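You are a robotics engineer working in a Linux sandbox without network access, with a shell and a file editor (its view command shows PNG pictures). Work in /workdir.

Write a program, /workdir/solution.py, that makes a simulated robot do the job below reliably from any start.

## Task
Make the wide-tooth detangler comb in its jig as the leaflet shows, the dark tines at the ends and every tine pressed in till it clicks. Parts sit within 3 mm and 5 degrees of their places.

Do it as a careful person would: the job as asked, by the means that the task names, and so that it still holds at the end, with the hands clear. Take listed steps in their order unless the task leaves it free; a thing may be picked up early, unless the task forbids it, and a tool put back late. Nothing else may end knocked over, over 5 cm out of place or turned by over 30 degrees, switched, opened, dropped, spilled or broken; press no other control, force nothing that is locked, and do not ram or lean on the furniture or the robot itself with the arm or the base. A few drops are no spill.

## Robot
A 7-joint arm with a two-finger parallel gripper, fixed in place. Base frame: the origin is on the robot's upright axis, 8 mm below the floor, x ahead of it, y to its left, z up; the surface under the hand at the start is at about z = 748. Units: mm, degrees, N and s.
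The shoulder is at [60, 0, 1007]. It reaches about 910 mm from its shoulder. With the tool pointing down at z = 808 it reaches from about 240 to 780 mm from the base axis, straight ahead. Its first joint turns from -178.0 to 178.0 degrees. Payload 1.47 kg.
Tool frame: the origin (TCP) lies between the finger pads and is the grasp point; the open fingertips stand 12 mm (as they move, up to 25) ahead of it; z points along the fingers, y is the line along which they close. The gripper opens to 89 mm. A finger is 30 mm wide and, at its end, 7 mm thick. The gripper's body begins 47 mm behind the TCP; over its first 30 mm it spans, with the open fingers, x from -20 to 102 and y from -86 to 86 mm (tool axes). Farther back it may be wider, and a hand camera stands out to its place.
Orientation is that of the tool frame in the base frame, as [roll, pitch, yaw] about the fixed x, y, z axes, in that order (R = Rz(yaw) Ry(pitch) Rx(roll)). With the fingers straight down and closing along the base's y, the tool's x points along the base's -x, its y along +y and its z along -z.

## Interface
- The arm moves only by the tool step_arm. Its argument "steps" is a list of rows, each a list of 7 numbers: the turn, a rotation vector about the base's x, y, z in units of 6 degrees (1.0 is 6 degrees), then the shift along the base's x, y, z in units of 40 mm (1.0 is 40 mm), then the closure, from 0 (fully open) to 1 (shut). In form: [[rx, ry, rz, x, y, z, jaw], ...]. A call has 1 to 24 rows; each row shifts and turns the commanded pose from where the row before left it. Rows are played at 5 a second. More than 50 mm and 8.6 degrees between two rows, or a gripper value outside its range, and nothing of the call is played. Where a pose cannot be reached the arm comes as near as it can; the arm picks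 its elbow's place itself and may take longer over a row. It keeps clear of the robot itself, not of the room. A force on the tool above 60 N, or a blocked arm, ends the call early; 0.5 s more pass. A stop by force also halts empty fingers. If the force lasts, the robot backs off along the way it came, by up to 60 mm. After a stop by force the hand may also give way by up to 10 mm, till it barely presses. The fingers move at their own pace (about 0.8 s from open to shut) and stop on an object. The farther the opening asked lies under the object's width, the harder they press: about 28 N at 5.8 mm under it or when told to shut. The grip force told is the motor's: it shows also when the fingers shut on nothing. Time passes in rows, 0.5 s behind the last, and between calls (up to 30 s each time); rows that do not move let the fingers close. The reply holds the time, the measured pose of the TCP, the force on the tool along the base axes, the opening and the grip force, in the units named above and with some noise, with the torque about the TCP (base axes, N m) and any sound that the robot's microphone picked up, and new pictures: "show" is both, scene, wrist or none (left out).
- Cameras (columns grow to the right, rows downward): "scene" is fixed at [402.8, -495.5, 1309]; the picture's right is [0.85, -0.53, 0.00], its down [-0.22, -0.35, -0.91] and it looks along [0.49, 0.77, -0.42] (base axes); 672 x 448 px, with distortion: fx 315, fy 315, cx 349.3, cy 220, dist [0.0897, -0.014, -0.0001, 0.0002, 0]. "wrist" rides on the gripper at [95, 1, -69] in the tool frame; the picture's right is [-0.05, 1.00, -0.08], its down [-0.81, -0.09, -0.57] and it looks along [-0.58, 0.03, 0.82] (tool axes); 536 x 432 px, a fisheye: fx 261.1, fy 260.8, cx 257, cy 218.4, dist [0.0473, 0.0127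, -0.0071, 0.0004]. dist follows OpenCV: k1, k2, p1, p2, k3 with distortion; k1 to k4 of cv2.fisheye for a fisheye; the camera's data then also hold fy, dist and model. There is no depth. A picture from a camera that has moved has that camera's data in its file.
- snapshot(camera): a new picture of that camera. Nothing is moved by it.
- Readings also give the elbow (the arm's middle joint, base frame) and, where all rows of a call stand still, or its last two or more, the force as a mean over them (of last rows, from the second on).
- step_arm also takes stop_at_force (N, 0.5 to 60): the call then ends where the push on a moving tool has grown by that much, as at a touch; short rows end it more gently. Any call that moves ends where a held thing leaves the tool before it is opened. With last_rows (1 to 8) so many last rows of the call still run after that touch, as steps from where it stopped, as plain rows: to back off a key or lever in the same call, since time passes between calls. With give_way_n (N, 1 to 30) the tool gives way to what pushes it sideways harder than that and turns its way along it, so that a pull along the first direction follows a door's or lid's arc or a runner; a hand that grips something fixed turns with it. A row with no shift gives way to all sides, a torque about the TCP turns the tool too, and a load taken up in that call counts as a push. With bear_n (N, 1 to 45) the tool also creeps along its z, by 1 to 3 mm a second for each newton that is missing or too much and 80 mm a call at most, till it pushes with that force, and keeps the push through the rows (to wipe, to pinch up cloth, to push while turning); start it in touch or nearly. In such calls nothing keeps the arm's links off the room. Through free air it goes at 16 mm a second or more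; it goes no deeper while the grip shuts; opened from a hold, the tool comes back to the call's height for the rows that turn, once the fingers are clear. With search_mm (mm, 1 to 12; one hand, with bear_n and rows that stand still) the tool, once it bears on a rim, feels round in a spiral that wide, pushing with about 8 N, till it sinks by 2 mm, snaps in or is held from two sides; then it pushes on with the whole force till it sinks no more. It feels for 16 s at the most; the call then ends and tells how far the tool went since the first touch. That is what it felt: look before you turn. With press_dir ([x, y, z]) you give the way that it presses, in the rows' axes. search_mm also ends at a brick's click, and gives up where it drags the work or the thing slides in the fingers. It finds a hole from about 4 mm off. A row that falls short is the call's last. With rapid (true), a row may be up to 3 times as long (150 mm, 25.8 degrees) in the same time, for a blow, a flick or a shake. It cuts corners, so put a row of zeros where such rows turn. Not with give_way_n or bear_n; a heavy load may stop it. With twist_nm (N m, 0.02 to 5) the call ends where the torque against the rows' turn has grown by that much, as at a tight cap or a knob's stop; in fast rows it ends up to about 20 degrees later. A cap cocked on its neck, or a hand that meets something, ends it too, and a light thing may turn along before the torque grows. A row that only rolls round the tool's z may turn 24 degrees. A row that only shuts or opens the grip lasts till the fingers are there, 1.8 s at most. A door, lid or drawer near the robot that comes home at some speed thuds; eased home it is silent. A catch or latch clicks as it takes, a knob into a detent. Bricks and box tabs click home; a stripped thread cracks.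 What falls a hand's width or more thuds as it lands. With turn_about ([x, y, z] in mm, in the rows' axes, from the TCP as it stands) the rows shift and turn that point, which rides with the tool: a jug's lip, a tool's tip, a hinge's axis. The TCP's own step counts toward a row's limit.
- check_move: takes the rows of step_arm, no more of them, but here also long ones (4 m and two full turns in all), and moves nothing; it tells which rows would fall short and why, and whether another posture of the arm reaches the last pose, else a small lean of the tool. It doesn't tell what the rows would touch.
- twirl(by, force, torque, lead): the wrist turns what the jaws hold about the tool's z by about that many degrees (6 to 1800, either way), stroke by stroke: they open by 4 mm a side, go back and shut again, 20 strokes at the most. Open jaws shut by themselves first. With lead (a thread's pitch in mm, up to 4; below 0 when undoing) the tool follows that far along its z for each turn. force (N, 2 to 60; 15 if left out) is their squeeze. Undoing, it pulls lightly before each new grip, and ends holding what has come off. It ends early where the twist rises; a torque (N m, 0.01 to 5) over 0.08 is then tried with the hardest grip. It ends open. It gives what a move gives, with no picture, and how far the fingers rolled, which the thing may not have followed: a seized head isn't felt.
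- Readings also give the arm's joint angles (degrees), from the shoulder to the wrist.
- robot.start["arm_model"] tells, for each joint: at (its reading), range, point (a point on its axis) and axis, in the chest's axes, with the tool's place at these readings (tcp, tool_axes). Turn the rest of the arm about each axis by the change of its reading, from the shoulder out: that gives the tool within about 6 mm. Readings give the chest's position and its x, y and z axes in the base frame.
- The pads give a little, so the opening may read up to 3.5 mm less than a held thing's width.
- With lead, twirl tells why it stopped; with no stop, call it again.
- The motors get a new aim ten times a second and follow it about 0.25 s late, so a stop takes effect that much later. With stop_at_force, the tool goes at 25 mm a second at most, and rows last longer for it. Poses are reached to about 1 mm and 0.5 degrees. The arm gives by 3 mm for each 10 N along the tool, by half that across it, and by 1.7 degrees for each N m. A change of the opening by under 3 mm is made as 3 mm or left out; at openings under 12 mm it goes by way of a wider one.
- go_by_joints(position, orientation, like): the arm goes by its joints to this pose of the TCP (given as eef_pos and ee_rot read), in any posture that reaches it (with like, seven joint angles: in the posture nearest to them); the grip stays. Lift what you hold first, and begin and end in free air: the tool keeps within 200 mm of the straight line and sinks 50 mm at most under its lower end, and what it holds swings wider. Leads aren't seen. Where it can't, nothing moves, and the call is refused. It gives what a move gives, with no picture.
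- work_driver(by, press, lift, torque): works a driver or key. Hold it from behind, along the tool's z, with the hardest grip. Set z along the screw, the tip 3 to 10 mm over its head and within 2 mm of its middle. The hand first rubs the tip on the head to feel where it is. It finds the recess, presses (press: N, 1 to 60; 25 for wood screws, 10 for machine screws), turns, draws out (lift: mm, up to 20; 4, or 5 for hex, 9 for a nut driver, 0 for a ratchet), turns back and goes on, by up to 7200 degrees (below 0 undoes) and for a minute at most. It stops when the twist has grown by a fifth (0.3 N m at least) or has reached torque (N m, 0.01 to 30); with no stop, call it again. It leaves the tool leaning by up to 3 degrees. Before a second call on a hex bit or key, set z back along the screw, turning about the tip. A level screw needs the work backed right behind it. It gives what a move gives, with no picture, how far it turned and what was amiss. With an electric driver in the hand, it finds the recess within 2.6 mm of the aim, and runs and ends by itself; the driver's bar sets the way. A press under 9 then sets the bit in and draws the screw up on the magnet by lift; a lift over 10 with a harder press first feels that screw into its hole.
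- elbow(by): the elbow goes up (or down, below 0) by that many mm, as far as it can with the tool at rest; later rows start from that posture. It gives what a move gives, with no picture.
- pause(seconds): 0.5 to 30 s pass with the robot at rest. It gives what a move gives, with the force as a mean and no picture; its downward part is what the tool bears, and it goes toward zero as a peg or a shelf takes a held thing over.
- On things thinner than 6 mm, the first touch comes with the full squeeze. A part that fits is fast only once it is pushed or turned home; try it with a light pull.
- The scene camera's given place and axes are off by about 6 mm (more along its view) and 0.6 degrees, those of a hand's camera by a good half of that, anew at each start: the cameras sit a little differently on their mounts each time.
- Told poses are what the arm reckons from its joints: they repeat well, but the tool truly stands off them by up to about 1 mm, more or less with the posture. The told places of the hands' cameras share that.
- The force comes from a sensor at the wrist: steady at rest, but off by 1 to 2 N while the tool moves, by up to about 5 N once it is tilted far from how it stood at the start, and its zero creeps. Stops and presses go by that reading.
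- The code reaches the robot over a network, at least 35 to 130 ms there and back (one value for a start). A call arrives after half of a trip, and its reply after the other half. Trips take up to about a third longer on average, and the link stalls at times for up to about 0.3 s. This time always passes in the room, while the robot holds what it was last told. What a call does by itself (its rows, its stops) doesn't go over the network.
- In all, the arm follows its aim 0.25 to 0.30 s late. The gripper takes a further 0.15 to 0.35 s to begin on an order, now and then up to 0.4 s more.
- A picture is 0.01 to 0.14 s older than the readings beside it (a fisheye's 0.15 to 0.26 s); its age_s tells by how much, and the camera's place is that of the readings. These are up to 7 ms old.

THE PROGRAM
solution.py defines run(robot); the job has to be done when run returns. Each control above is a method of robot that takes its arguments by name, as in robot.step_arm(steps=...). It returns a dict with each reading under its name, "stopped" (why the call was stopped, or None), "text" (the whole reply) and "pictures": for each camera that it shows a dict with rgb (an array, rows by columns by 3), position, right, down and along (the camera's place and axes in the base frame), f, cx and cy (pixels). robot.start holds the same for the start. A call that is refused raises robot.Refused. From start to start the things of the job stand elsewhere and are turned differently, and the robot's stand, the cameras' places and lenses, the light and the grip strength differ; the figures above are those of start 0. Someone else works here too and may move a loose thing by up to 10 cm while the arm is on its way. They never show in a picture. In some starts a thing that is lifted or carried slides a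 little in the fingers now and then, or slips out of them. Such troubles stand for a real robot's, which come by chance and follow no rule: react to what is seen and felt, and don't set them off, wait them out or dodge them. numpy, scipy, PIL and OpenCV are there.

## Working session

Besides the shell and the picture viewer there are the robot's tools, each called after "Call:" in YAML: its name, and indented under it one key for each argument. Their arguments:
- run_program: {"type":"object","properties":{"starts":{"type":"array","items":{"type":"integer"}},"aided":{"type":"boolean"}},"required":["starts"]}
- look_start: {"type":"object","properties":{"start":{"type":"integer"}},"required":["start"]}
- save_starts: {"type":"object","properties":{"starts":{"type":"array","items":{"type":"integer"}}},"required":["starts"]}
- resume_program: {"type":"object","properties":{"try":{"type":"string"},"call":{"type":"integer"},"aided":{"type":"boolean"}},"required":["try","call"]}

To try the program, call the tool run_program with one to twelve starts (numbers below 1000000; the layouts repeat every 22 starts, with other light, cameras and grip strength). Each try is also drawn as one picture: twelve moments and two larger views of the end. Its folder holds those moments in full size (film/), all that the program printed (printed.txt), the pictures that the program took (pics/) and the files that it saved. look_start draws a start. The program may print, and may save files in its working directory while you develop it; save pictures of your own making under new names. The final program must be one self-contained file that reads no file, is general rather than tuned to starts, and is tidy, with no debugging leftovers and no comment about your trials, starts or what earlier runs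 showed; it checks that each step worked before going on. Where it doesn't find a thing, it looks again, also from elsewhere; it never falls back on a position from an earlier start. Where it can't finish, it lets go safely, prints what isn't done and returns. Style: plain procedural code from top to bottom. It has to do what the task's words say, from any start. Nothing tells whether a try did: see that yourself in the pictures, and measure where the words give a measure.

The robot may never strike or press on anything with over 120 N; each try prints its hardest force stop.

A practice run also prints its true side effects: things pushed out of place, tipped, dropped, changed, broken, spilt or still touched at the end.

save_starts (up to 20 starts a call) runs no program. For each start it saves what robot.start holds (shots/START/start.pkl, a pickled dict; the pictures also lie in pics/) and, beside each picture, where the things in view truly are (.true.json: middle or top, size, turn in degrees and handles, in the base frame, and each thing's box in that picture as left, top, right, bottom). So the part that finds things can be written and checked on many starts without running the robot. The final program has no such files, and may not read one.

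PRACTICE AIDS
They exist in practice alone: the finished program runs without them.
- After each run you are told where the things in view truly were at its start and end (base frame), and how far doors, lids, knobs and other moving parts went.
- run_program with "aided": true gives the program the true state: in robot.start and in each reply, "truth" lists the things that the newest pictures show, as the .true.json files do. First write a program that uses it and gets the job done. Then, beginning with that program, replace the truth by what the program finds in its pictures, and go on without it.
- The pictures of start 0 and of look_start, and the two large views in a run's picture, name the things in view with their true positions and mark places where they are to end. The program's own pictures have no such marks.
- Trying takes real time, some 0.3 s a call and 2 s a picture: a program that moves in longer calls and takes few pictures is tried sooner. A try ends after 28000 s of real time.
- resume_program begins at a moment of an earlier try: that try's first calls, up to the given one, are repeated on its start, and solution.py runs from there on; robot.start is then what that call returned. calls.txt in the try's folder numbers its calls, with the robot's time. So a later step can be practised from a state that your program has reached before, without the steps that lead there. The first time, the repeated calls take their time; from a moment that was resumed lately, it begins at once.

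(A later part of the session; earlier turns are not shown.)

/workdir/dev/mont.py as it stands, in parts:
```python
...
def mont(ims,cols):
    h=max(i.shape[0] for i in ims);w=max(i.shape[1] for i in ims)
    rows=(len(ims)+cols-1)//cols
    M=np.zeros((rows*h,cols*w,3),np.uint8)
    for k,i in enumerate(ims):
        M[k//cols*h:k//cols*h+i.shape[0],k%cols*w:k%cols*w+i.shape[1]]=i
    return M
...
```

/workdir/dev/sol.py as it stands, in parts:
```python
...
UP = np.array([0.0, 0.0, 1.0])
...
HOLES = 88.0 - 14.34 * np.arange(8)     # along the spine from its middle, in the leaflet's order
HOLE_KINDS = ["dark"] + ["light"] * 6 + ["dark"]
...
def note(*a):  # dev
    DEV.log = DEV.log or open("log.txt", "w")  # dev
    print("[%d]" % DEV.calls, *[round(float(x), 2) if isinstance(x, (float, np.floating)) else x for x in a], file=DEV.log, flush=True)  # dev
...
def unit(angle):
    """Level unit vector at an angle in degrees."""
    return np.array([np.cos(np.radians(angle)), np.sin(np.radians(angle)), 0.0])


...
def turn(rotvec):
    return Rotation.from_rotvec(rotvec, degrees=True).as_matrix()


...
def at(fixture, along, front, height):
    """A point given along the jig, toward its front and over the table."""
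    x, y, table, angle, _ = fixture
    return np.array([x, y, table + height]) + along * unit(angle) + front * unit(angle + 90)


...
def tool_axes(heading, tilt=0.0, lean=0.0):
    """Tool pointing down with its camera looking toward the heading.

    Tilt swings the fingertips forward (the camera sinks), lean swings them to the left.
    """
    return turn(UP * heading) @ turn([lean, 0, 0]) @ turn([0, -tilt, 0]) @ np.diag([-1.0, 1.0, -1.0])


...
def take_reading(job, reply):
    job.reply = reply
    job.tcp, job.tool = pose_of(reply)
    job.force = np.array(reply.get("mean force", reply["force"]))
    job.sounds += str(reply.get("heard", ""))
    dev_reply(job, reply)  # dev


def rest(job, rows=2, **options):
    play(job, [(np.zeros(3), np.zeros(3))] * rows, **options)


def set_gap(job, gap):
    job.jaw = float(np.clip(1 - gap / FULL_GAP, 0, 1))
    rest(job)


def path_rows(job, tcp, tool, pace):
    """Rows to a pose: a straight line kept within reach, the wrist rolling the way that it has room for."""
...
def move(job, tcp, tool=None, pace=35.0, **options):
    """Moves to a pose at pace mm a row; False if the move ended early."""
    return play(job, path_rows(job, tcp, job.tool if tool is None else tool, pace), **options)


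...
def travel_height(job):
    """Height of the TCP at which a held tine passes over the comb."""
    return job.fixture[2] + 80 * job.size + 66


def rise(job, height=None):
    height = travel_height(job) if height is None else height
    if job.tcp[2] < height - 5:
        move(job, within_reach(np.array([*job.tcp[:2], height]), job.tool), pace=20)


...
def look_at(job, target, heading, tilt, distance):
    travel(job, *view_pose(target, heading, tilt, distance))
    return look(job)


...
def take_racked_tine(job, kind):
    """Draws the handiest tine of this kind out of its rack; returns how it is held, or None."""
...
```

View /tmp/a.png

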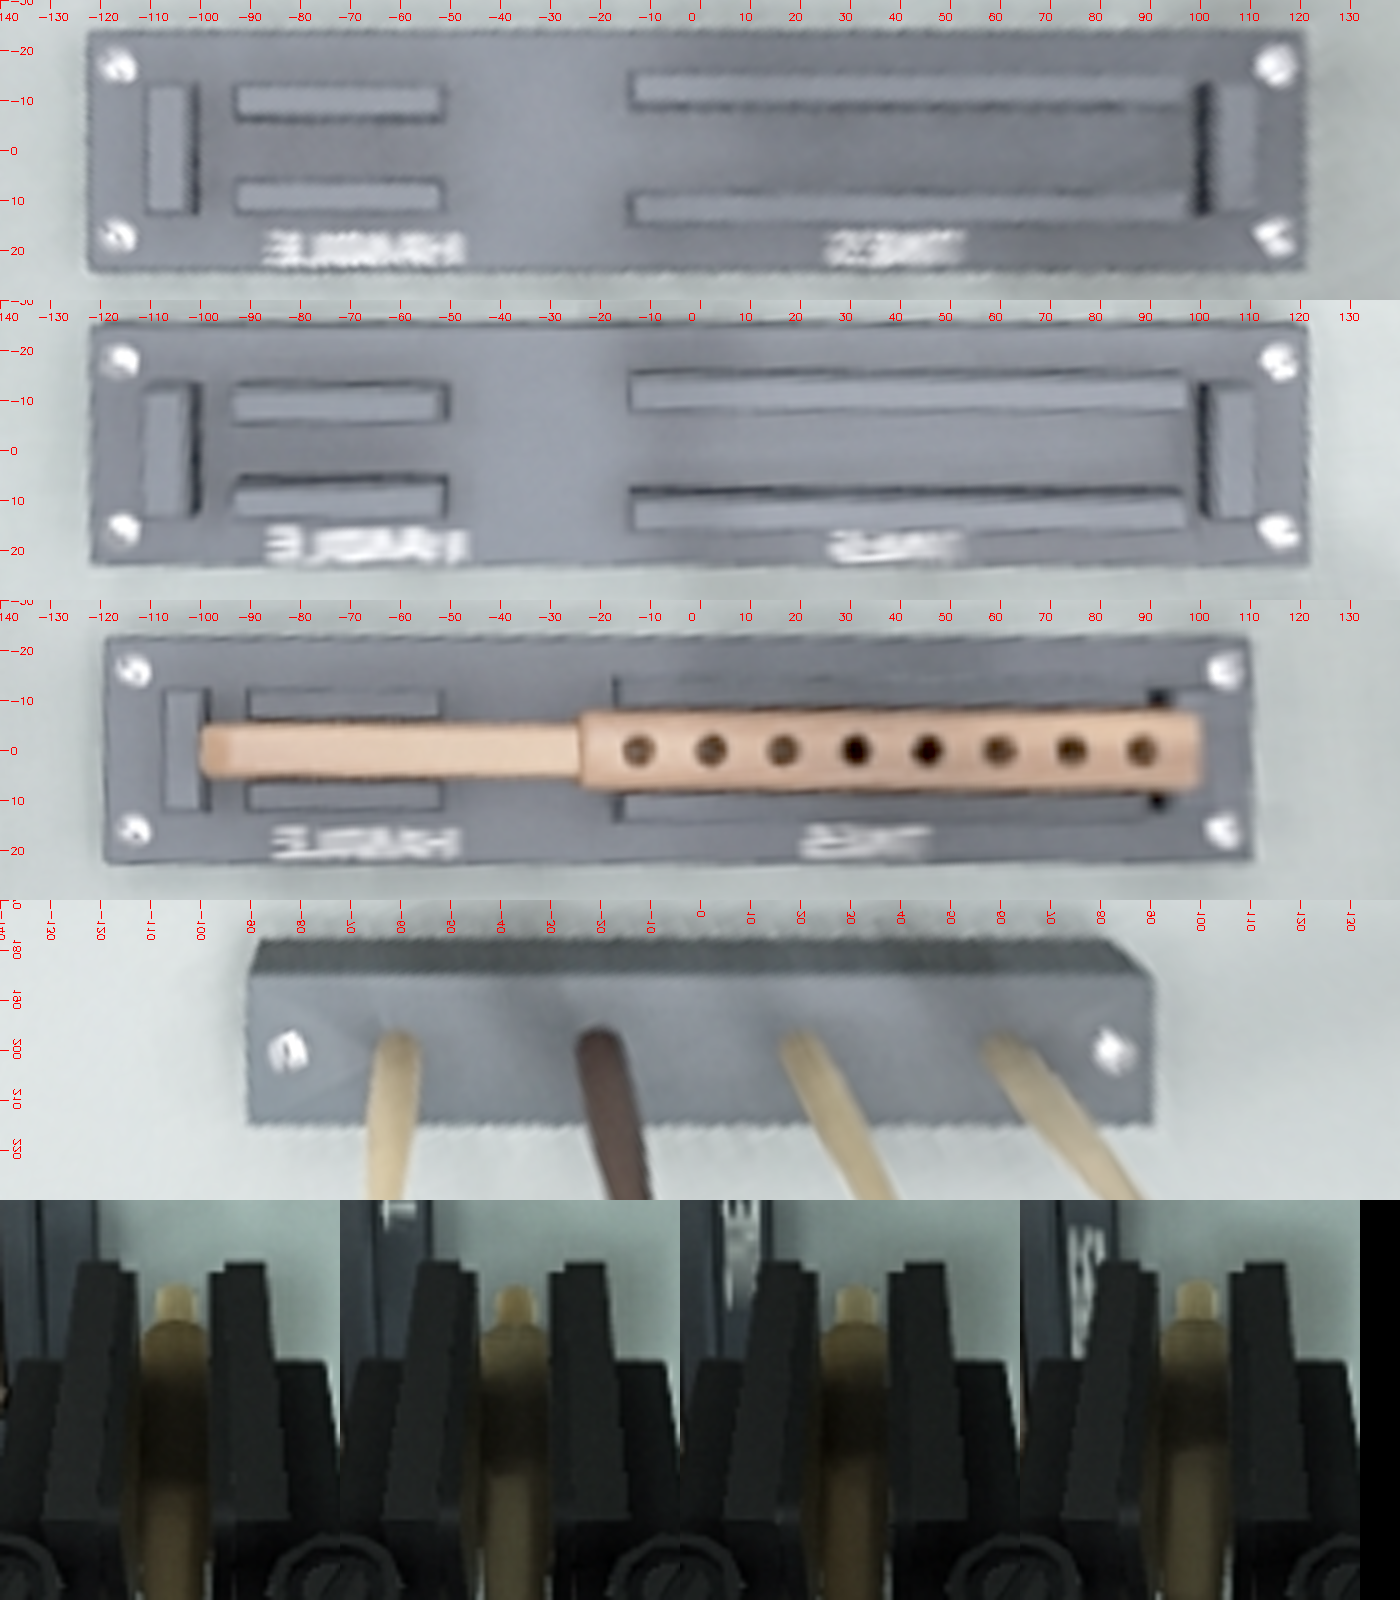

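```bash
cd /workdir && cp solution.py dev/keep_011.py && grep -m1 TAKE runs/011_start{1,9,3,4,5}/log.txt runs/010_start0/log.txt | cut -c1-50; cat > dev/exp.py <<'E'
"""Builds solution.py = library + a job state from a pickle + an experiment body."""
import sys,pickle,base64
def build(body, pkls):
    states=[pickle.load(open(f,'rb')) for f in pkls]
    blob=base64.b64encode(pickle.dumps([(p['tcp'],j) for p,j in states])).decode()
    src=open('dev/sol.py').read()+f'''

import base64
def run(robot):
    S=pickle.loads(base64.b64decode("{blob}"))
    j=min(S,key=lambda s:np.linalg.norm(s[0]-robot.start["eef_pos"]))[1]
    job=SimpleNamespace(robot=robot,**j)
    for k,v in dict(holding=False,spine=job.seat,last_seen=job.seat[:3],clicks=0).items():
        if getattr(job,k,None) is None: setattr(job,k,v)
    take_reading(job,robot.start)
    experiment(job)
'''+open(body).read()
    open('solution.py','w').write(src)
if __name__=='__main__': build(sys.argv[1],sys.argv[2:])
E
cat > dev/x_drop.py <<'E'
def experiment(job):
    rng=np.random.default_rng(int(abs(job.fixture[0])))
    F=job.fixture; drops=[]
    for index in range(8):
        held=take_racked_tine(job,HOLE_KINDS[index])
        if held is None: continue
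        rise(job)
        end=np.sign((job.tcp-F[:3])@unit(F[3])); H=travel_height(job)-F[2]
        way=[job.tcp,at(F,end*160,65,H),at(F,HOLES[index],55,H),at(F,HOLES[index],55,85),at(F,HOLES[index],0,80)]
        k=rng.choice([0,0,0,1,1,2,3,3]); u=rng.uniform(0.05,1)
        tool=tool_axes(F[3])
        for w in way[1:k+1]: move(job,w,tool)
        rows=path_rows(job,way[k+1],tool,35)
        n=int(u*len(rows))
        steps=[[*map(float,a/6),*map(float,b/40),1.0 if i<n else 0.8] for i,(a,b) in enumerate(rows)][:24]
        job.jaw=0.8
        take_reading(job,job.robot.step_arm(steps=steps)); rest(job)
        note("drop",k,u,(way[k]+u*(way[k+1]-way[k])-F[:3])@turn(UP*F[3]))
        rise(job)
    set_gap(job,89)
    T={}
    for a in (-200,0,200):
        look_at(job,at(F,a,80,0),F[3],-12,400)
        for t in job.reply["truth"]:
            if "tine" in t["name"] and all(np.linalg.norm(np.array(c)-t["centre"])>5 for c in T): T[tuple(t["centre"])]=t
    for c,t in T.items():
        note("lies",t["name"],(c-F[:3])@turn(UP*F[3]),t["tilt"],t["yaw"])
        for a,f in ((0,0),(100,50),(100,-50)):
            p=np.array(c)+a*unit(F[3])+f*unit(F[3]+90); front=unit(F[3]+90)
            p=p+front*max(0,-40-(p-F[:3])@front)
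            look_at(job,p,F[3],-8,235)
E
python3 dev/exp.py dev/x_drop.py $(for r in runs/011_start{1,9,3,4,5} runs/010_start0; do n=$(grep -m1 TAKE $r/log.txt | sed 's/\[\([0-9]*\)\].*/\1/'); printf "$r/p%03d.pkl " $n; done) && echo ok
```

```text
runs/011_start1/log.txt:[46] TAKE dark [382.77 174
runs/011_start9/log.txt:[45] TAKE dark [ 522.44 -4
runs/011_start3/log.txt:[46] TAKE dark [ 498.1  -5
runs/011_start4/log.txt:[59] TAKE dark [ 397.81 -4
runs/011_start5/log.txt:[45] TAKE dark [637.05 313
runs/010_start0/log.txt:[44] TAKE dark [659.84  18
ok
```

Call:
resume_program:
  try: "runs/011_start1"
  call: 46
  aided: true

```text
start 1: the program ran to its end; ended at 321 s after 170 calls; force stops 0; side effects: none; picture: runs/012_start1/film.png
truly, at the start (base frame, mm): comb spine middle [574.0, -6.0, 748.0], turned -164.0 degrees; end tine middle [767.0, 31.0, 776.0], turned -8.0 degrees; comb tine middle [371.0, 85.0, 774.0], turned -8.0 degrees; comb tine middle [773.0, 75.0, 774.0], turned -8.0 degrees; comb tine middle [389.0, 219.0, 774.0], turned -8.0 degrees; comb tine middle [377.0, 130.0, 774.0], turned -8.0 degrees; comb tine middle [779.0, 120.0, 774.0], turned -8.0 degrees; comb tine middle [785.0, 164.0, 774.0], turned -8.0 degrees; end tine middle [383.0, 174.0, 776.0], turned -8.0 degrees; dial middle [386.0, -420.0, 893.0], turned to 0.0 degrees (shut 0.0, open 355.0); kitchen timer middle [386.0, -420.0, 863.0], turned -32.0 degrees; stirring rod middle [258.0, -415.0, 917.0], turned 13.0 degrees; utensil pot middle [239.0, -420.0, 880.0], turned 13.0 degrees
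truly, at the end (base frame, mm): comb spine middle [578.0, 125.0, 756.0], turned -8.0 degrees; end tine middle [730.0, -52.0, 741.0], turned -150.0 degrees; comb tine middle [454.0, 82.0, 740.0], turned -91.0 degrees; comb tine middle [534.0, 75.0, 767.0], turned 128.0 degrees; comb tine middle [644.0, -55.0, 740.0], turned -45.0 degrees; comb tine middle [490.0, 55.0, 740.0], turned 72.0 degrees; comb tine middle [504.0, 259.0, 740.0], turned 91.0 degrees; comb tine middle [740.0, 169.0, 740.0], turned 16.0 degrees; end tine middle [502.0, 94.0, 741.0], turned -83.0 degrees; comb leaflet middle [565.0, 350.0, 863.0], turned -14.0 degrees
truly, parts that move: dial turns from 0 (shut) to 355 (open) degrees: 0 at the start, 0 to 0 on the way, 0 at the end
```

Call:
resume_program:
  try: "runs/011_start9"
  call: 45
  aided: true

```text
start 9: the program ran to its end; ended at 329 s after 185 calls; force stops 3, the hardest at 97 N; side effects: comb tooth on the floor; comb tooth was dropped, not set down; picture: runs/013_start9/film.png
truly, at the start (base frame, mm): comb spine middle [469.0, -153.0, 761.0], turned -56.0 degrees; end tine middle [835.0, -152.0, 787.0], turned -135.0 degrees; comb tine middle [748.0, -64.0, 785.0], turned -135.0 degrees; comb tine middle [777.0, -94.0, 785.0], turned -135.0 degrees; comb tine middle [806.0, -123.0, 785.0], turned -135.0 degrees; comb tine middle [464.0, -346.0, 785.0], turned -135.0 degrees; comb tine middle [493.0, -375.0, 785.0], turned -135.0 degrees; comb tine middle [551.0, -434.0, 785.0], turned -135.0 degrees; end tine middle [522.0, -405.0, 787.0], turned -135.0 degrees; dial middle [345.0, 261.0, 908.0], turned to 0.0 degrees (shut 0.0, open 355.0); kitchen timer middle [345.0, 261.0, 877.0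], turned -111.0 degrees; stirring rod middle [380.0, 387.0, 942.0], turned -134.0 degrees; utensil pot middle [395.0, 403.0, 900.0], turned -134.0 degrees
truly, at the end (base frame, mm): comb spine middle [649.0, -250.0, 769.0], turned -135.0 degrees; comb tine middle [589.0, -201.0, 754.0], turned 176.0 degrees; comb tine middle [647.0, -174.0, 754.0], turned 124.0 degrees; comb tine middle [684.0, -126.0, 754.0], turned 178.0 degrees; comb tine middle [569.0, -180.0, 754.0], turned 3.0 degrees; comb tine middle [606.0, -181.0, 754.0], turned 32.0 degrees; comb tine middle [652.0, -146.0, 754.0], turned 148.0 degrees; end tine middle [662.0, -183.0, 755.0], turned 134.0 degrees; comb leaflet middle [809.0, -411.0, 890.0], turned -133.0 degrees; jojoba roller bottle middle [359.0, -348.0, 784.0], turned -167.0 degrees
truly, parts that move: dial turns from 0 (shut) to 355 (open) degrees: 0 at the start, 0 to 0 on the way, 0 at the end
```

Call:
resume_program:
  try: "runs/011_start3"
  call: 46
  aided: true

```text
start 3: the program ran to its end; ended at 307 s after 146 calls; force stops 0; side effects: comb tooth was dropped, not set down; picture: runs/014_start3/film.png
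truly, at the start (base frame, mm): comb spine middle [281.0, -524.0, 757.0], turned 8.0 degrees; end tine middle [498.0, -562.0, 783.0], turned -174.0 degrees; comb tine middle [490.0, -481.0, 781.0], turned -174.0 degrees; comb tine middle [494.0, -522.0, 781.0], turned -174.0 degrees; comb tine middle [96.0, -563.0, 781.0], turned -174.0 degrees; comb tine middle [92.0, -522.0, 781.0], turned -174.0 degrees; comb tine middle [100.0, -603.0, 781.0], turned -174.0 degrees; comb tine middle [105.0, -643.0, 781.0], turned -174.0 degrees; end tine middle [502.0, -602.0, 783.0], turned -174.0 degrees; jojoba roller bottle middle [-84.0, -483.0, 777.0], turned -123.0 degrees; rosemary roller bottle middle [-33.0, -576.0, 777.0], turned 132.0 degrees; lavender roller bottle middle [54.0, -594.0, 777.0], turned -158.0 degrees; green roller ball middle [-194.0, -512.0, 763.0], turned -174.0 degrees; rosehip roller bottle middle [-91.0, -696.0, 777.0], turned -123.0 degrees; yellow roller ball middle [-238.0, -517.0, 763.0], turned -174.0 degrees
truly, at the end (base frame, mm): comb spine middle [297.0, -562.0, 765.0], turned -174.0 degrees; end tine middle [426.0, -540.0, 751.0], turned 5.0 degrees; comb tine middle [490.0, -482.0, 781.0], turned 133.0 degrees; comb tine middle [501.0, -401.0, 751.0], turned -13.0 degrees; comb tine middle [92.0, -522.0, 781.0], turned -174.0 degrees; end tine middle [502.0, -602.0, 783.0], turned 178.0 degrees; comb leaflet middle [409.0, -783.0, 877.0], turned 177.0 degrees
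```

Call:
resume_program:
  try: "runs/011_start5"
  call: 45
  aided: true

```text
start 5: the program ran to its end; ended at 322 s after 176 calls; force stops 0; side effects: none; picture: runs/015_start5/film.png
truly, at the start (base frame, mm): comb spine middle [548.0, 119.0, 747.0], turned -85.0 degrees; end tine middle [677.0, 304.0, 774.0], turned -101.0 degrees; comb tine middle [718.0, 296.0, 772.0], turned -101.0 degrees; comb tine middle [680.0, -104.0, 772.0], turned -101.0 degrees; comb tine middle [759.0, 288.0, 772.0], turned -101.0 degrees; comb tine middle [558.0, -80.0, 772.0], turned -101.0 degrees; comb tine middle [599.0, -88.0, 772.0], turned -101.0 degrees; comb tine middle [639.0, -96.0, 772.0], turned -101.0 degrees; end tine middle [637.0, 312.0, 774.0], turned -101.0 degrees; dial middle [50.0, 331.0, 894.0], turned to 0.0 degrees (shut 0.0, open 355.0); kitchen timer middle [50.0, 331.0, 863.0], turned -71.0 degrees; stirring rod middle [53.0, 479.0, 924.0], turned -123.0 degrees; utensil pot middle [64.0, 497.0, 884.0], turned -123.0 degrees
truly, at the end (base frame, mm): comb spine middle [659.0, 104.0, 755.0], turned -101.0 degrees; end tine middle [641.0, 261.0, 741.0], turned 30.0 degrees; comb tine middle [599.0, 236.0, 741.0], turned -104.0 degrees; comb tine middle [512.0, 7.0, 741.0], turned -125.0 degrees; comb tine middle [544.0, 173.0, 741.0], turned -134.0 degrees; comb tine middle [589.0, 135.0, 741.0], turned 176.0 degrees; comb tine middle [711.0, 197.0, 753.0], turned 98.0 degrees; comb tine middle [751.0, 97.0, 741.0], turned 147.0 degrees; end tine middle [560.0, 187.0, 741.0], turned 37.0 degrees; comb leaflet middle [851.0, -58.0, 862.0], turned -93.0 degrees
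truly, parts that move: dial turns from 0 (shut) to 355 (open) degrees: 0 at the start, 0 to 0 on the way, 0 at the end
```

```bash
cd /workdir && ls -d runs/01[2-9]*; for r in runs/01[2-5]*; do echo == $r; grep -E "drop|lies" $r/log.txt | sed 's/  */ /g' | cut -c1-80; done
```

```text
runs/012_start1
runs/013_start9
runs/014_start3
runs/015_start5
== runs/012_start1
[14] drop 1 0.08 [154.35 64.21 155.56]
[29] drop 2 0.65 [ 73.66 55. 109.68]
[43] drop 0 0.54 [174.51 45.55 155.59]
[56] drop 0 0.56 [173.91 66.13 155.59]
[71] drop 2 0.41 [ 30.64 55. 126.69]
[88] drop 3 0.7 [16.3 16.36 81.49]
[102] drop 0 0.29 [-177.32 -18.83 154.97]
[115] drop 0 0.26 [-185.75 73.63 155.17]
[122] lies end tine [-174.71 154.44 4.84] 90 -150.0
[128] lies comb tine [116.93 59.16 3.84] 90 -91.0
[134] lies comb tine [36.72 55.23 30.84] 0 128.0
[140] lies comb tine [-89.92 169.09 3.84] 90 -45.0
[146] lies comb tine [77.59 81.02 3.84] 90 72.0
[152] lies comb tine [ 91.43 -122.99 3.84] 90 91.0
[158] lies comb tine [-154.61 -65.87 3.84] 90 16.0
[164] lies end tine [71. 40.75 4.84] 90 -83.0
== runs/013_start9
[15] drop 2 0.82 [88. 55. 96.32]
[31] drop 2 0.32 [ 73.66 55. 128.2 ]
[47] drop 2 0.06 [ 59.32 55. 144.55]
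[64] drop 3 0.25 [44.98 40.99 83.73]
[81] drop 3 0.48 [30.64 28.63 82.6 ]
[97] drop 2 0.53 [ 16.3 55. 114.71]
[111] drop 0 0.47 [173.29 23.22 148.22]
[124] drop 0 0.63 [168.01 23.29 148.14]
[131] lies end tine [ 524.63 26.29 -735.98] 90 -49.0
[142] lies comb tine [-9.36 76.61 3.02] 90 176.0
[149] lies comb tine [50.8 54.83 3.02] 90 124.0
[155] lies comb tine [110.89 62.76 3.02] 90 178.0
[161] lies comb tine [ -8.72 105.6 3.02] 90 3.0
[167] lies comb tine [16.8 78.79 3.02] 90 32.0
[173] lies comb tine [74.1 71.15 3.02] 90 148.0
[179] lies end tine [55.09 37.87 4.02] 90 134.0
== runs/014_start3
[14] drop 0 0.31 [184.38 16.74 146.32]
[98] lies end tine [130.55 9.32 4.17] 90 5.0
[104] lies comb tine [200.16 60.45 34.17] 0 133.0
[110] lies comb tine [219.41 139.9 4.17] 90 -13.0
[116] lies comb tine [-199.07 20.19 34.17] 0 -174.0
[122] lies comb tine [-199.84 61.48 34.17] 0 -174.0
[128] lies comb tine [-200.19 -19.91 34.17] 0 -174.0
[134] lies comb tine [-199.32 -60.21 34.17] 0 -174.0
[140] lies end tine [199.79 -60.15 36.17] 0 178.0
== runs/015_start5
[16] drop 3 0.07 [88. 51.34 84.67]
[30] drop 0 0.63 [-177.13 16. 148.35]
[46] drop 3 0.93 [59.32 4.06 80.37]
[63] drop 3 0.28 [44.98 39.39 83.58]
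[78] drop 1 0.3 [-102.57 61.99 148.93]
[91] drop 0 0.64 [169.99 35.27 148.87]
[107] drop 3 0.15 [ 1.96 46.96 84.27]
[121] drop 0 0.87 [164.05 59.3 148.92]
[128] lies end tine [149.39 48.15 4.96] 90 30.0
[134] lies comb tine [116.71 84.5 4.96] 90 -104.0
[140] lies comb tine [-124.82 125.39 4.96] 90 -125.0
[146] lies comb tine [ 44.24 126.23 4.96] 90 -134.0
[152] lies comb tine [15.69 74.7 4.96] 90 176.0
[158] lies comb tine [100.2 -32.94 16.96] 122 98.0
[164] lies comb tine [ 9.87 -91.59 4.96] 90 147.0
[170] lies end tine [ 61.08 113.25 4.96] 90 37.0
```

```bash
cd /workdir && grep -v lower runs/014_start3/log.txt | cut -c1-230 | head -40; grep ODD runs/013_start9/log.txt | cut -c1-250|head -8; grep -E "gap|TAKE" runs/011_start3/log.txt | head -8
```

```text
[0] TAKE dark [ 498.1  -562.15  752.61] cost 10.8 heading -90.0 tilt 0.0
[10] gap 10.5 10.36 [ 0.16  0.19 -0.18] 27.9
[13] ODD 114.9 ['heard: thud'] [-69.7, 41.7, 27.5, 73.9, -19.1, 68.8, 43.0] 18.0
[14] drop 0 0.31 [184.38  16.74 146.32]
[14] TAKE light [ 493.97 -522.14  752.61] cost 4.8 heading 40.0 tilt 0.0
[23] gap 38.8 8.75 [-4.32  2.65  1.11] 17.5
[24] TAKE light [ 489.85 -482.14  752.61] cost 0.0 heading 0.0 tilt 0.0
[32] ODD 141.0 ['stops so far: 1', 'stopped in row 1: the arm was blocked (hand on something outside); the commanded pose is now the measured one'] [-54.2, 44.2, 7.2, 80.5, -5.5, 54.4, 128.1] 40.5
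[33] ODD 141.9 ['stops so far: 1'] [-54.1, 44.3, 6.9, 81.6, -5.5, 53.4, 128.1] 38.0
[34] ODD 147.7 ['stops so far: 1'] [-54.1, 44.3, 6.9, 81.4, -5.4, 53.7, 128.1] 35.2
[34] gap 35.2 8.75 [-0.17 -3.4   6.19] 15.7
[35] ODD 149.4 ['stops so far: 1'] [-53.8, 42.8, 6.7, 81.3, -5.2, 55.6, 128.1] 33.2
[35] TAKE light [  91.96 -523.16  752.61] cost 4.8 heading -40.0 tilt 0.0
[36] ODD 151.4 ['stops so far: 1'] [-54.7, 37.8, 8.3, 76.3, -5.3, 65.7, 128.1] 33.2
[37] ODD 154.6 ['stops so far: 1'] [-77.2, 13.9, -10.7, 112.4, 3.2, 53.9, 124.4] 33.2
[38] ODD 155.9 ['stops so far: 1'] [-79.9, 17.6, -7.9, 114.9, 3.3, 47.7, 124.7] 33.2
[39] ODD 158.3 ['stops so far: 1'] [-79.6, 22.4, -8.0, 116.6, 4.7, 41.3, 123.7] 33.2
[40] ODD 159.2 ['stops so far: 1'] [-79.7, 22.4, -7.9, 116.6, 4.7, 41.4, 123.2] 33.2
[41] ODD 160.1 ['stops so far: 1'] [-79.6, 22.8, -8.0, 116.6, 4.8, 40.9, 123.2] 33.2
[42] ODD 161.0 ['stops so far: 1'] [-79.3, 23.0, -8.3, 116.8, 4.6, 40.3, 123.7] 33.2
[43] ODD 161.8 ['stops so far: 1'] [-79.4, 23.0, -8.2, 116.9, 4.8, 40.0, 123.5] 33.2
[44] ODD 162.7 ['stops so far: 1'] [-79.4, 23.1, -8.1, 117.0, 5.0, 39.5, 123.4] 34.5
[45] ODD 164.0 ['stops so far: 1'] [-79.4, 23.2, -8.1, 117.0, 5.0, 39.4, 123.4] 35.5
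[45] gap 35.5 8.75 [0.05 0.47 8.48] 15.7
[46] ODD 165.0 ['stops so far: 1', 'stopped in row 3: the held thing left the tool; the commanded pose is now the measured one'] [-79.1, 22.7, -8.4, 117.0, 4.7, 40.5, 123.6] 34.0
[46] TAKE light [ 104.33 -643.19  752.61] cost 5.3 heading 30.0 tilt 0.0
[47] ODD 166.9 ['stops so far: 1'] [-77.1, 13.7, -10.7, 112.7, 2.9, 53.8, 124.7] 33.2
[48] ODD 169.6 ['stops so far: 1'] [-87.1, 39.7, 0.7, 72.6, -0.6, 67.6, 57.8] 33.2
[49] ODD 171.7 ['stops so far: 1'] [-86.8, 41.9, 0.2, 76.1, -0.3, 61.9, 57.6] 33.2
[50] ODD 174.4 ['stops so far: 1'] [-88.1, 45.2, 1.9, 78.3, -1.5, 56.6, 58.2] 33.2
[51] ODD 175.3 ['stops so far: 1'] [-88.1, 45.3, 1.9, 78.0, -1.4, 56.8, 58.1] 33.2
[52] ODD 176.1 ['stops so far: 1'] [-88.1, 45.7, 1.8, 78.1, -1.4, 56.4, 58.1] 33.2
[53] ODD 177.0 ['stops so far: 1'] [-88.0, 45.2, 1.8, 79.3, -1.5, 55.1, 58.2] 33.2
[54] ODD 177.9 ['stops so far: 1'] [-88.1, 45.8, 1.8, 78.3, -1.3, 55.8, 58.0] 33.2
[55] ODD 178.8 ['stops so far: 1'] [-88.1, 46.0, 1.8, 78.2, -1.2, 55.6, 58.0] 34.0
[56] ODD 180.5 ['stops so far: 1'] [-88.1, 46.0, 1.8, 78.3, -1.2, 55.5, 58.0] 35.2
[56] gap 35.2 8.75 [-0.65  0.51  7.51] 15.8
[57] ODD 181.5 ['stops so far: 1', 'stopped in row 3: the held thing left the tool; the commanded pose is now the measured one'] [-87.9, 45.4, 1.6, 78.2, -1.2, 56.5, 58.0] 33.5
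[57] TAKE light [ 100.21 -603.18  752.61] cost 11.12 heading 0.0 tilt 0.0
[58] ODD 183.6 ['stops so far: 1'] [-87.2, 39.7, 0.6, 72.7, -0.3, 67.8, 57.5] 33.2
[30] ODD 120.0 ['heard: thud'] [-6.5, 37.9, -10.7, 86.0, 7.8, 56.8, 116.0] 17.7
[110] ODD 227.3 ['heard: thud'] [-2.7, 43.3, -8.3, 66.1, 6.2, 71.1, 124.3] 17.7
[123] ODD 244.3 ['heard: thud, thud'] [-1.9, 43.5, -9.8, 65.8, 7.4, 71.3, 123.8] 17.7
[133] ODD 261.3 ['stops so far: 1, the hardest at 96 N', 'stopped in row 10: the force on the tool passed its limit at 96 N (the readings are from after the stop); the commanded pose is now the measured one'] [15.9, 39.1, -6.9, 95.6, 1.1, 51.1, 144.7
[134] ODD 262.2 ['stops so far: 1, the hardest at 96 N'] [16.1, 38.8, -7.0, 96.1, 0.9, 51.1, 144.8] 88.8
[135] ODD 264.2 ['stops so far: 1, the hardest at 96 N'] [17.2, 27.9, -8.4, 90.0, 0.3, 68.0, 144.5] 88.8
[136] ODD 265.4 ['stops so far: 1, the hardest at 96 N'] [20.5, 41.9, -7.2, 67.0, 0.9, 78.3, 150.0] 88.8
[137] ODD 268.2 ['stops so far: 2, the hardest at 96 N', 'stopped in row 10: the force on the tool passed its limit at 87 N (the readings are from after the stop); the commanded pose is now the measured one'] [19.2, 50.4, -5.3, 75.3, 1.5, 60.4, 149.1
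[29] spine gap 15.5 15.28
[46] TAKE dark [ 498.1  -562.15  752.61] cost 10.8 heading -90.0 tilt 0.0
[56] gap 10.5 10.36 [-0.41 -0.06 -0.23] 27.5
[80] TAKE light [ 493.97 -522.14  752.61] cost 4.8 heading 40.0 tilt 0.0
[90] gap 8.8 8.75 [ 0.22 -0.09 -0.04] 28.6
[118] TAKE light [ 489.85 -482.14  752.61] cost 0.0 heading 0.0 tilt 0.0
[128] gap 8.8 8.75 [ 0.09 -0.05 -0.15] 28.0
[155] TAKE light [  91.96 -523.16  752.61] cost 4.8 heading -40.0 tilt 0.0
```

```bash
cd /workdir && grep -E "^\[(1[4-9]|2[0-4])\]" runs/014_start3/log.txt | cut -c1-200; python3 - <<'E'
import pickle,cv2,numpy as np,sys,glob
sys.path.insert(0,'dev')
from mont import mont
f=sorted(glob.glob('runs/014_start3/p*.pkl'))
ims=[pickle.load(open(x,'rb'))[0]['rgb'][...,::-1] for x in (f[1],f[3],f[6])]
g=sorted(glob.glob('runs/014_start3/film/*')); print(g[:14])
ims+=[cv2.imread(x) for x in g[1:4]]
cv2.imwrite('/tmp/a.png',mont(ims,3))
E
```

```text
[14] drop 0 0.31 [184.38  16.74 146.32]
[14] TAKE light [ 493.97 -522.14  752.61] cost 4.8 heading 40.0 tilt 0.0
[22] lower [0.36 1.05] [ 1.36 -0.55] [ 1.56 -0.65] [ 1.26 -0.45] [ 1.16 -0.35 -0.09]
[23] gap 38.8 8.75 [-4.32  2.65  1.11] 17.5
[24] TAKE light [ 489.85 -482.14  752.61] cost 0.0 heading 0.0 tilt 0.0
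['runs/014_start3/film/00_0s.png', 'runs/014_start3/film/01_18s.png', 'runs/014_start3/film/02_38s.png', 'runs/014_start3/film/03_67s.png', 'runs/014_start3/film/04_83s.png', 'runs/014_start3/film/05_106s.png', 'runs/014_start3/film/06_130s.png', 'runs/014_start3/film/07_156s.png', 'runs/014_start3/film/08_185s.png', 'runs/014_start3/film/09_234s.png', 'runs/014_start3/film/10_275s.png', 'runs/014_start3/film/11_307s.png']
```

View /tmp/a.png

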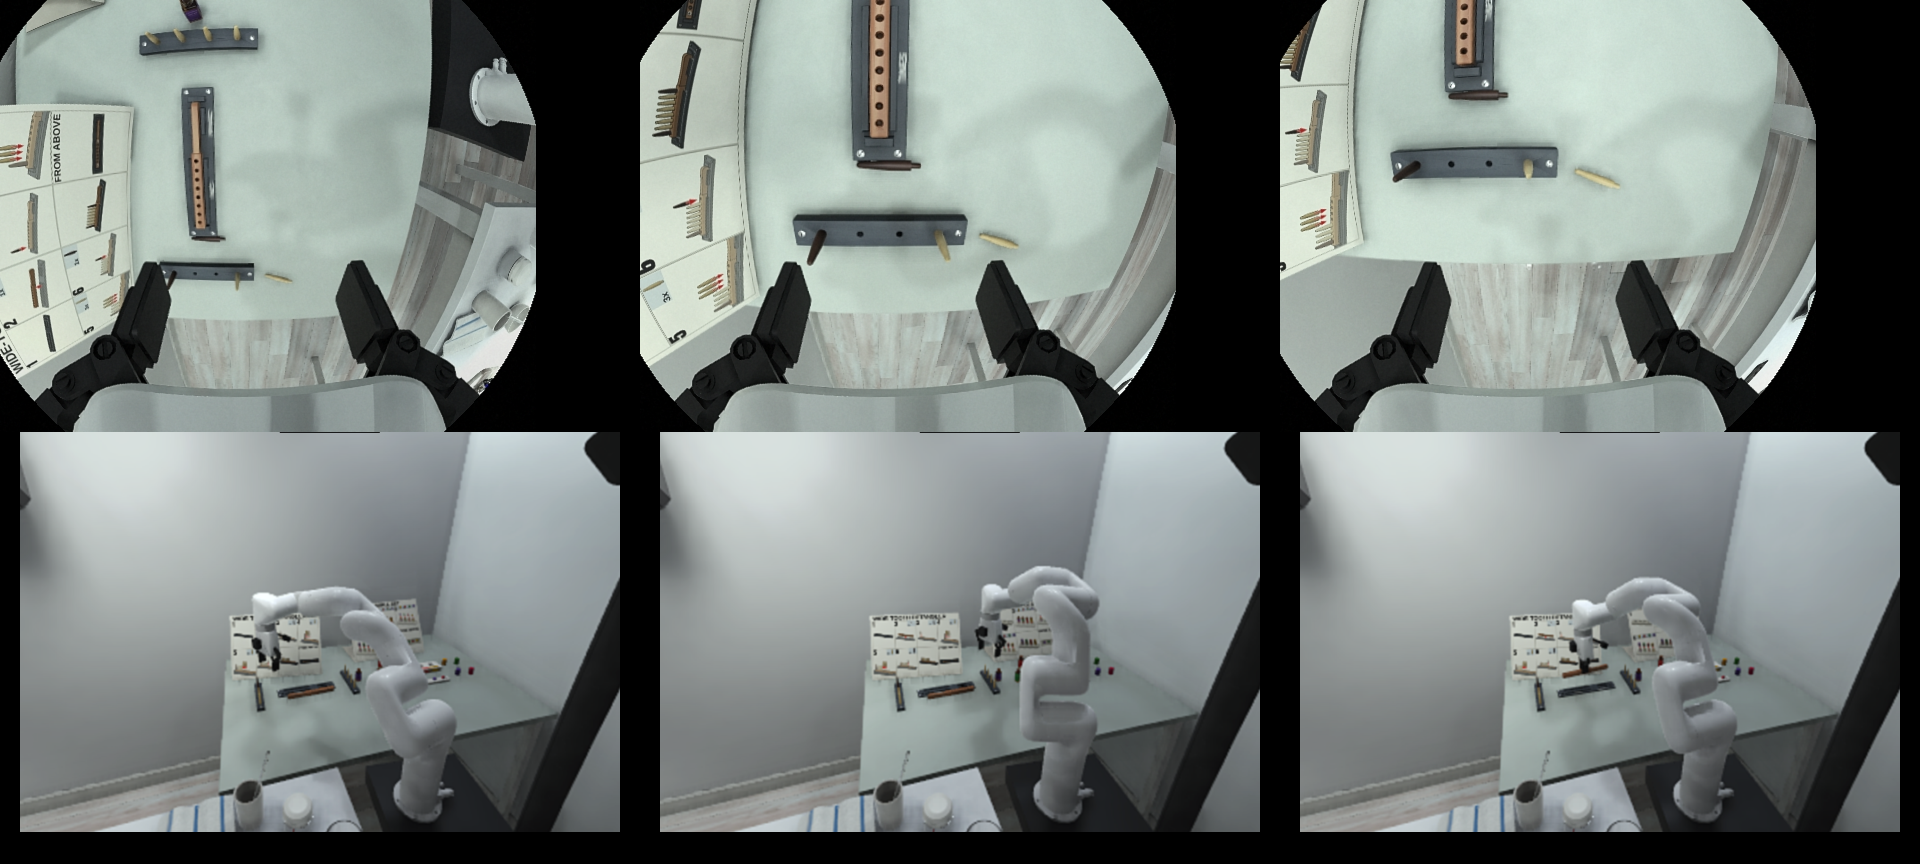

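```bash
cd /workdir && cat > solution.py <<'E'
import pickle
def run(robot):
    r=robot.step_arm(steps=[[0,0,0,0,0,0,1-22/89]]*2,show="both")
    print(r['eef_pos'],r['ee_rot'],r['finger_gap'],r['force'])
    for t in r['truth']:
        if 'tine' in t['name'] and t['centre'][0]>400: print(t)
    pickle.dump(r['pictures'],open('a.pkl','wb'))
E
```

```text
(no output)
```

Call:
resume_program:
  try: "runs/014_start3"
  call: 22
  aided: true

```text
start 3: the program ran to its end; ended at 52 s after 1 calls; force stops 0; side effects: none; picture: runs/016_start3/film.png
truly, at the start (base frame, mm): comb spine middle [281.0, -524.0, 757.0], turned 8.0 degrees; end tine middle [498.0, -562.0, 783.0], turned -174.0 degrees; comb tine middle [490.0, -481.0, 781.0], turned -174.0 degrees; comb tine middle [494.0, -522.0, 781.0], turned -174.0 degrees; comb tine middle [96.0, -563.0, 781.0], turned -174.0 degrees; comb tine middle [92.0, -522.0, 781.0], turned -174.0 degrees; comb tine middle [100.0, -603.0, 781.0], turned -174.0 degrees; comb tine middle [105.0, -643.0, 781.0], turned -174.0 degrees; end tine middle [502.0, -602.0, 783.0], turned -174.0 degrees; jojoba roller bottle middle [-84.0, -483.0, 777.0], turned -123.0 degrees; rosemary roller bottle middle [-33.0, -576.0, 777.0], turned 132.0 degrees; lavender roller bottle middle [54.0, -594.0, 777.0], turned -158.0 degrees; green roller ball middle [-194.0, -512.0, 763.0], turned -174.0 degrees; rosehip roller bottle middle [-91.0, -696.0, 777.0], turned -123.0 degrees; yellow roller ball middle [-238.0, -517.0, 763.0], turned -174.0 degrees
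truly, at the end (base frame, mm): comb spine middle [281.0, -524.0, 757.0], turned 8.0 degrees; end tine middle [498.0, -562.0, 783.0], turned -174.0 degrees; comb tine middle [490.0, -481.0, 781.0], turned -174.0 degrees; comb tine middle [494.0, -522.0, 781.0], turned -174.0 degrees; comb tine middle [96.0, -563.0, 781.0], turned -174.0 degrees; comb tine middle [92.0, -522.0, 781.0], turned -174.0 degrees; comb tine middle [105.0, -643.0, 781.0], turned -174.0 degrees; end tine middle [502.0, -602.0, 783.0], turned -174.0 degrees; lavender roller bottle middle [54.0, -594.0, 777.0], turned -158.0 degrees; comb leaflet middle [409.0, -783.0, 877.0], turned 177.0 degrees; rosemary roller bottle middle [-33.0, -576.0, 777.0], turned 132.0 degrees; jojoba roller bottle middle [-84.0, -483.0, 777.0], turned -123.0 degrees; rosehip roller bottle middle [-91.0, -696.0, 777.0], turned -123.0 degrees
[272.7, -526.6, 894.1] [-180.0, -0.1, 0.6] 22.0 [0.2, 0.0, 0.0]
{'name': 'end tine', 'centre': [498.0, -562.0, 783.0], 'size': [11.0, 11.0, 62.0], 'yaw': -174.0, 'tilt': 0, 'foot_top_z': [752.0, 814.0]}
{'name': 'comb tine', 'centre': [490.0, -481.0, 781.0], 'size': [9.0, 9.0, 58.0], 'yaw': -174.0, 'tilt': 0, 'foot_top_z': [752.0, 810.0]}
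{'name': 'comb tine', 'centre': [494.0, -522.0, 781.0], 'size': [9.0, 9.0, 58.0], 'yaw': -174.0, 'tilt': 0, 'foot_top_z': [752.0, 810.0]}
{'name': 'end tine', 'centre': [502.0, -602.0, 783.0], 'size': [11.0, 11.0, 62.0], 'yaw': -174.0, 'tilt': 0, 'foot_top_z': [752.0, 814.0]}
```

Call:
resume_program:
  try: "runs/014_start3"
  call: 68
  aided: true

```text
start 3: the program ran to its end; ended at 128 s after 1 calls; force stops 0; side effects: comb tooth is still touched; comb tooth is still touched; comb tooth was dropped, not set down; picture: runs/017_start3/film.png
truly, at the start (base frame, mm): comb spine middle [281.0, -524.0, 757.0], turned 8.0 degrees; end tine middle [498.0, -562.0, 783.0], turned -174.0 degrees; comb tine middle [490.0, -481.0, 781.0], turned -174.0 degrees; comb tine middle [494.0, -522.0, 781.0], turned -174.0 degrees; comb tine middle [96.0, -563.0, 781.0], turned -174.0 degrees; comb tine middle [92.0, -522.0, 781.0], turned -174.0 degrees; comb tine middle [100.0, -603.0, 781.0], turned -174.0 degrees; comb tine middle [105.0, -643.0, 781.0], turned -174.0 degrees; end tine middle [502.0, -602.0, 783.0], turned -174.0 degrees; jojoba roller bottle middle [-84.0, -483.0, 777.0], turned -123.0 degrees; rosemary roller bottle middle [-33.0, -576.0, 777.0], turned 132.0 degrees; lavender roller bottle middle [54.0, -594.0, 777.0], turned -158.0 degrees; green roller ball middle [-194.0, -512.0, 763.0], turned -174.0 degrees; rosehip roller bottle middle [-91.0, -696.0, 777.0], turned -123.0 degrees; yellow roller ball middle [-238.0, -517.0, 763.0], turned -174.0 degrees
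truly, at the end (base frame, mm): comb spine middle [297.0, -562.0, 765.0], turned -174.0 degrees; end tine middle [478.0, -534.0, 775.0], turned 90.0 degrees; comb tine middle [490.0, -481.0, 781.0], turned -174.0 degrees; comb tine middle [498.0, -525.0, 782.0], turned -174.0 degrees; comb tine middle [96.0, -563.0, 781.0], turned -174.0 degrees; comb tine middle [92.0, -522.0, 781.0], turned -174.0 degrees; end tine middle [502.0, -602.0, 783.0], turned -174.0 degrees; comb leaflet middle [409.0, -783.0, 877.0], turned 177.0 degrees; lavender roller bottle middle [54.0, -594.0, 777.0], turned -158.0 degrees
[487.1, -528.4, 795.5] [179.8, 0.0, -134.2] 38.8 [-4.5, 1.9, 0.9]
{'name': 'end tine', 'centre': [478.0, -534.0, 775.0], 'size': [11.0, 11.0, 62.0], 'yaw': 90.0, 'tilt': 26, 'foot_top_z': [744.0, 806.0]}
{'name': 'comb tine', 'centre': [490.0, -481.0, 781.0], 'size': [9.0, 9.0, 58.0], 'yaw': -174.0, 'tilt': 0, 'foot_top_z': [752.0, 810.0]}
{'name': 'comb tine', 'centre': [498.0, -525.0, 782.0], 'size': [9.0, 9.0, 58.0], 'yaw': -174.0, 'tilt': 12, 'foot_top_z': [753.0, 812.0]}
{'name': 'end tine', 'centre': [502.0, -602.0, 783.0], 'size': [11.0, 11.0, 62.0], 'yaw': -174.0, 'tilt': 0, 'foot_top_z': [752.0, 814.0]}
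```

```bash
cd /workdir && python3 -c "
import pickle,cv2
p=pickle.load(open('runs/017_start3/a.pkl','rb'))
cv2.imwrite('/tmp/a.png',cv2.resize(p['wrist']['rgb'][120:,60:480,::-1],None,fx=2,fy=2,interpolation=cv2.INTER_CUBIC))"
```

```text
(no output)
```

View /tmp/a.png

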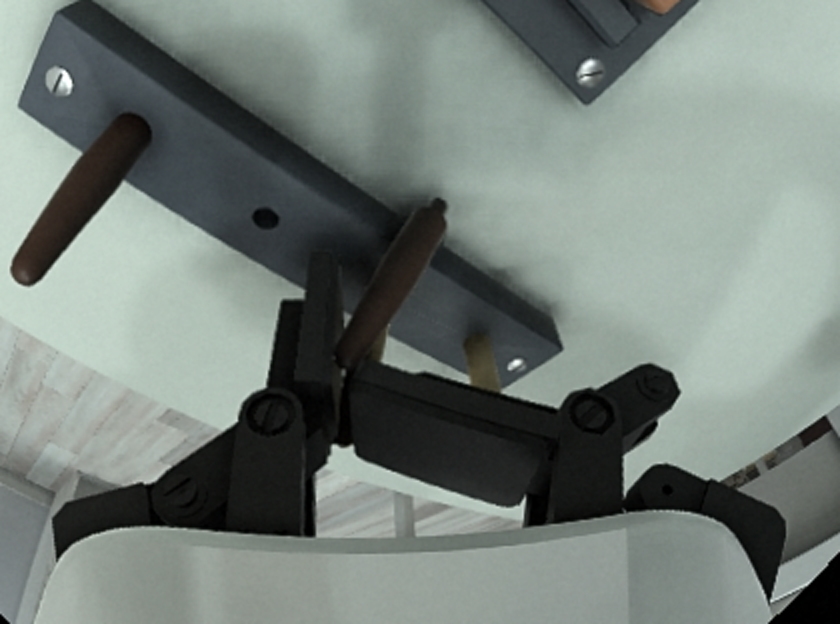

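```bash
cd /workdir && cat > dev/v5.py <<'E'
import sys,glob; sys.path.insert(0,'dev')
from sol import *
from mont import mont
ims=[]
for r,k in (('012_start1',9),('013_start9',21),('015_start5',18)):
    fs=sorted(glob.glob(f'runs/{r}/p*.pkl'))
    P=[pickle.load(open(f,'rb')) for f in fs]
    seen={}
    for i,(p,j) in enumerate(P):
        for t in p['truth']:
            if 'tine' in t['name']: seen.setdefault(tuple(t['centre']),[]).append(i)
    print(r,[(c,v[0],v[-1]) for c,v in seen.items()])
    p,j=P[k]
    t=np.log((p['rgb']/p['ground']+0.04)/1.04)
    ims+=[p['rgb'],cv2.applyColorMap(np.clip((t[...,0]-t[...,2])*255+100,0,255).astype(np.uint8),cv2.COLORMAP_JET)[...,::-1],cv2.applyColorMap(np.clip((t[...,0]-t[...,1])*255+100,0,255).astype(np.uint8),cv2.COLORMAP_JET)[...,::-1]]
cv2.imwrite('/tmp/a.png',mont(ims,3)[...,::-1])
E
python3 dev/v5.py
```

```text
012_start1 [((730.0, -52.0, 741.0), 0, 26), ((454.0, 82.0, 740.0), 0, 26), ((534.0, 75.0, 767.0), 0, 26), ((644.0, -55.0, 740.0), 0, 26), ((490.0, 55.0, 740.0), 0, 26), ((504.0, 259.0, 740.0), 0, 26), ((740.0, 169.0, 740.0), 0, 26), ((502.0, 94.0, 741.0), 0, 26)]
013_start9 [((1003.0, 140.0, 15.0), 0, 26), ((589.0, -201.0, 754.0), 0, 26), ((647.0, -174.0, 754.0), 0, 26), ((684.0, -126.0, 754.0), 0, 26), ((569.0, -180.0, 754.0), 0, 26), ((606.0, -181.0, 754.0), 0, 26), ((652.0, -146.0, 754.0), 0, 26), ((662.0, -183.0, 755.0), 0, 26)]
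015_start5 [((641.0, 261.0, 741.0), 0, 26), ((599.0, 236.0, 741.0), 0, 26), ((512.0, 7.0, 741.0), 0, 26), ((544.0, 173.0, 741.0), 0, 26), ((589.0, 135.0, 741.0), 0, 26), ((711.0, 197.0, 753.0), 0, 26), ((751.0, 97.0, 741.0), 0, 26), ((560.0, 187.0, 741.0), 0, 26)]
```

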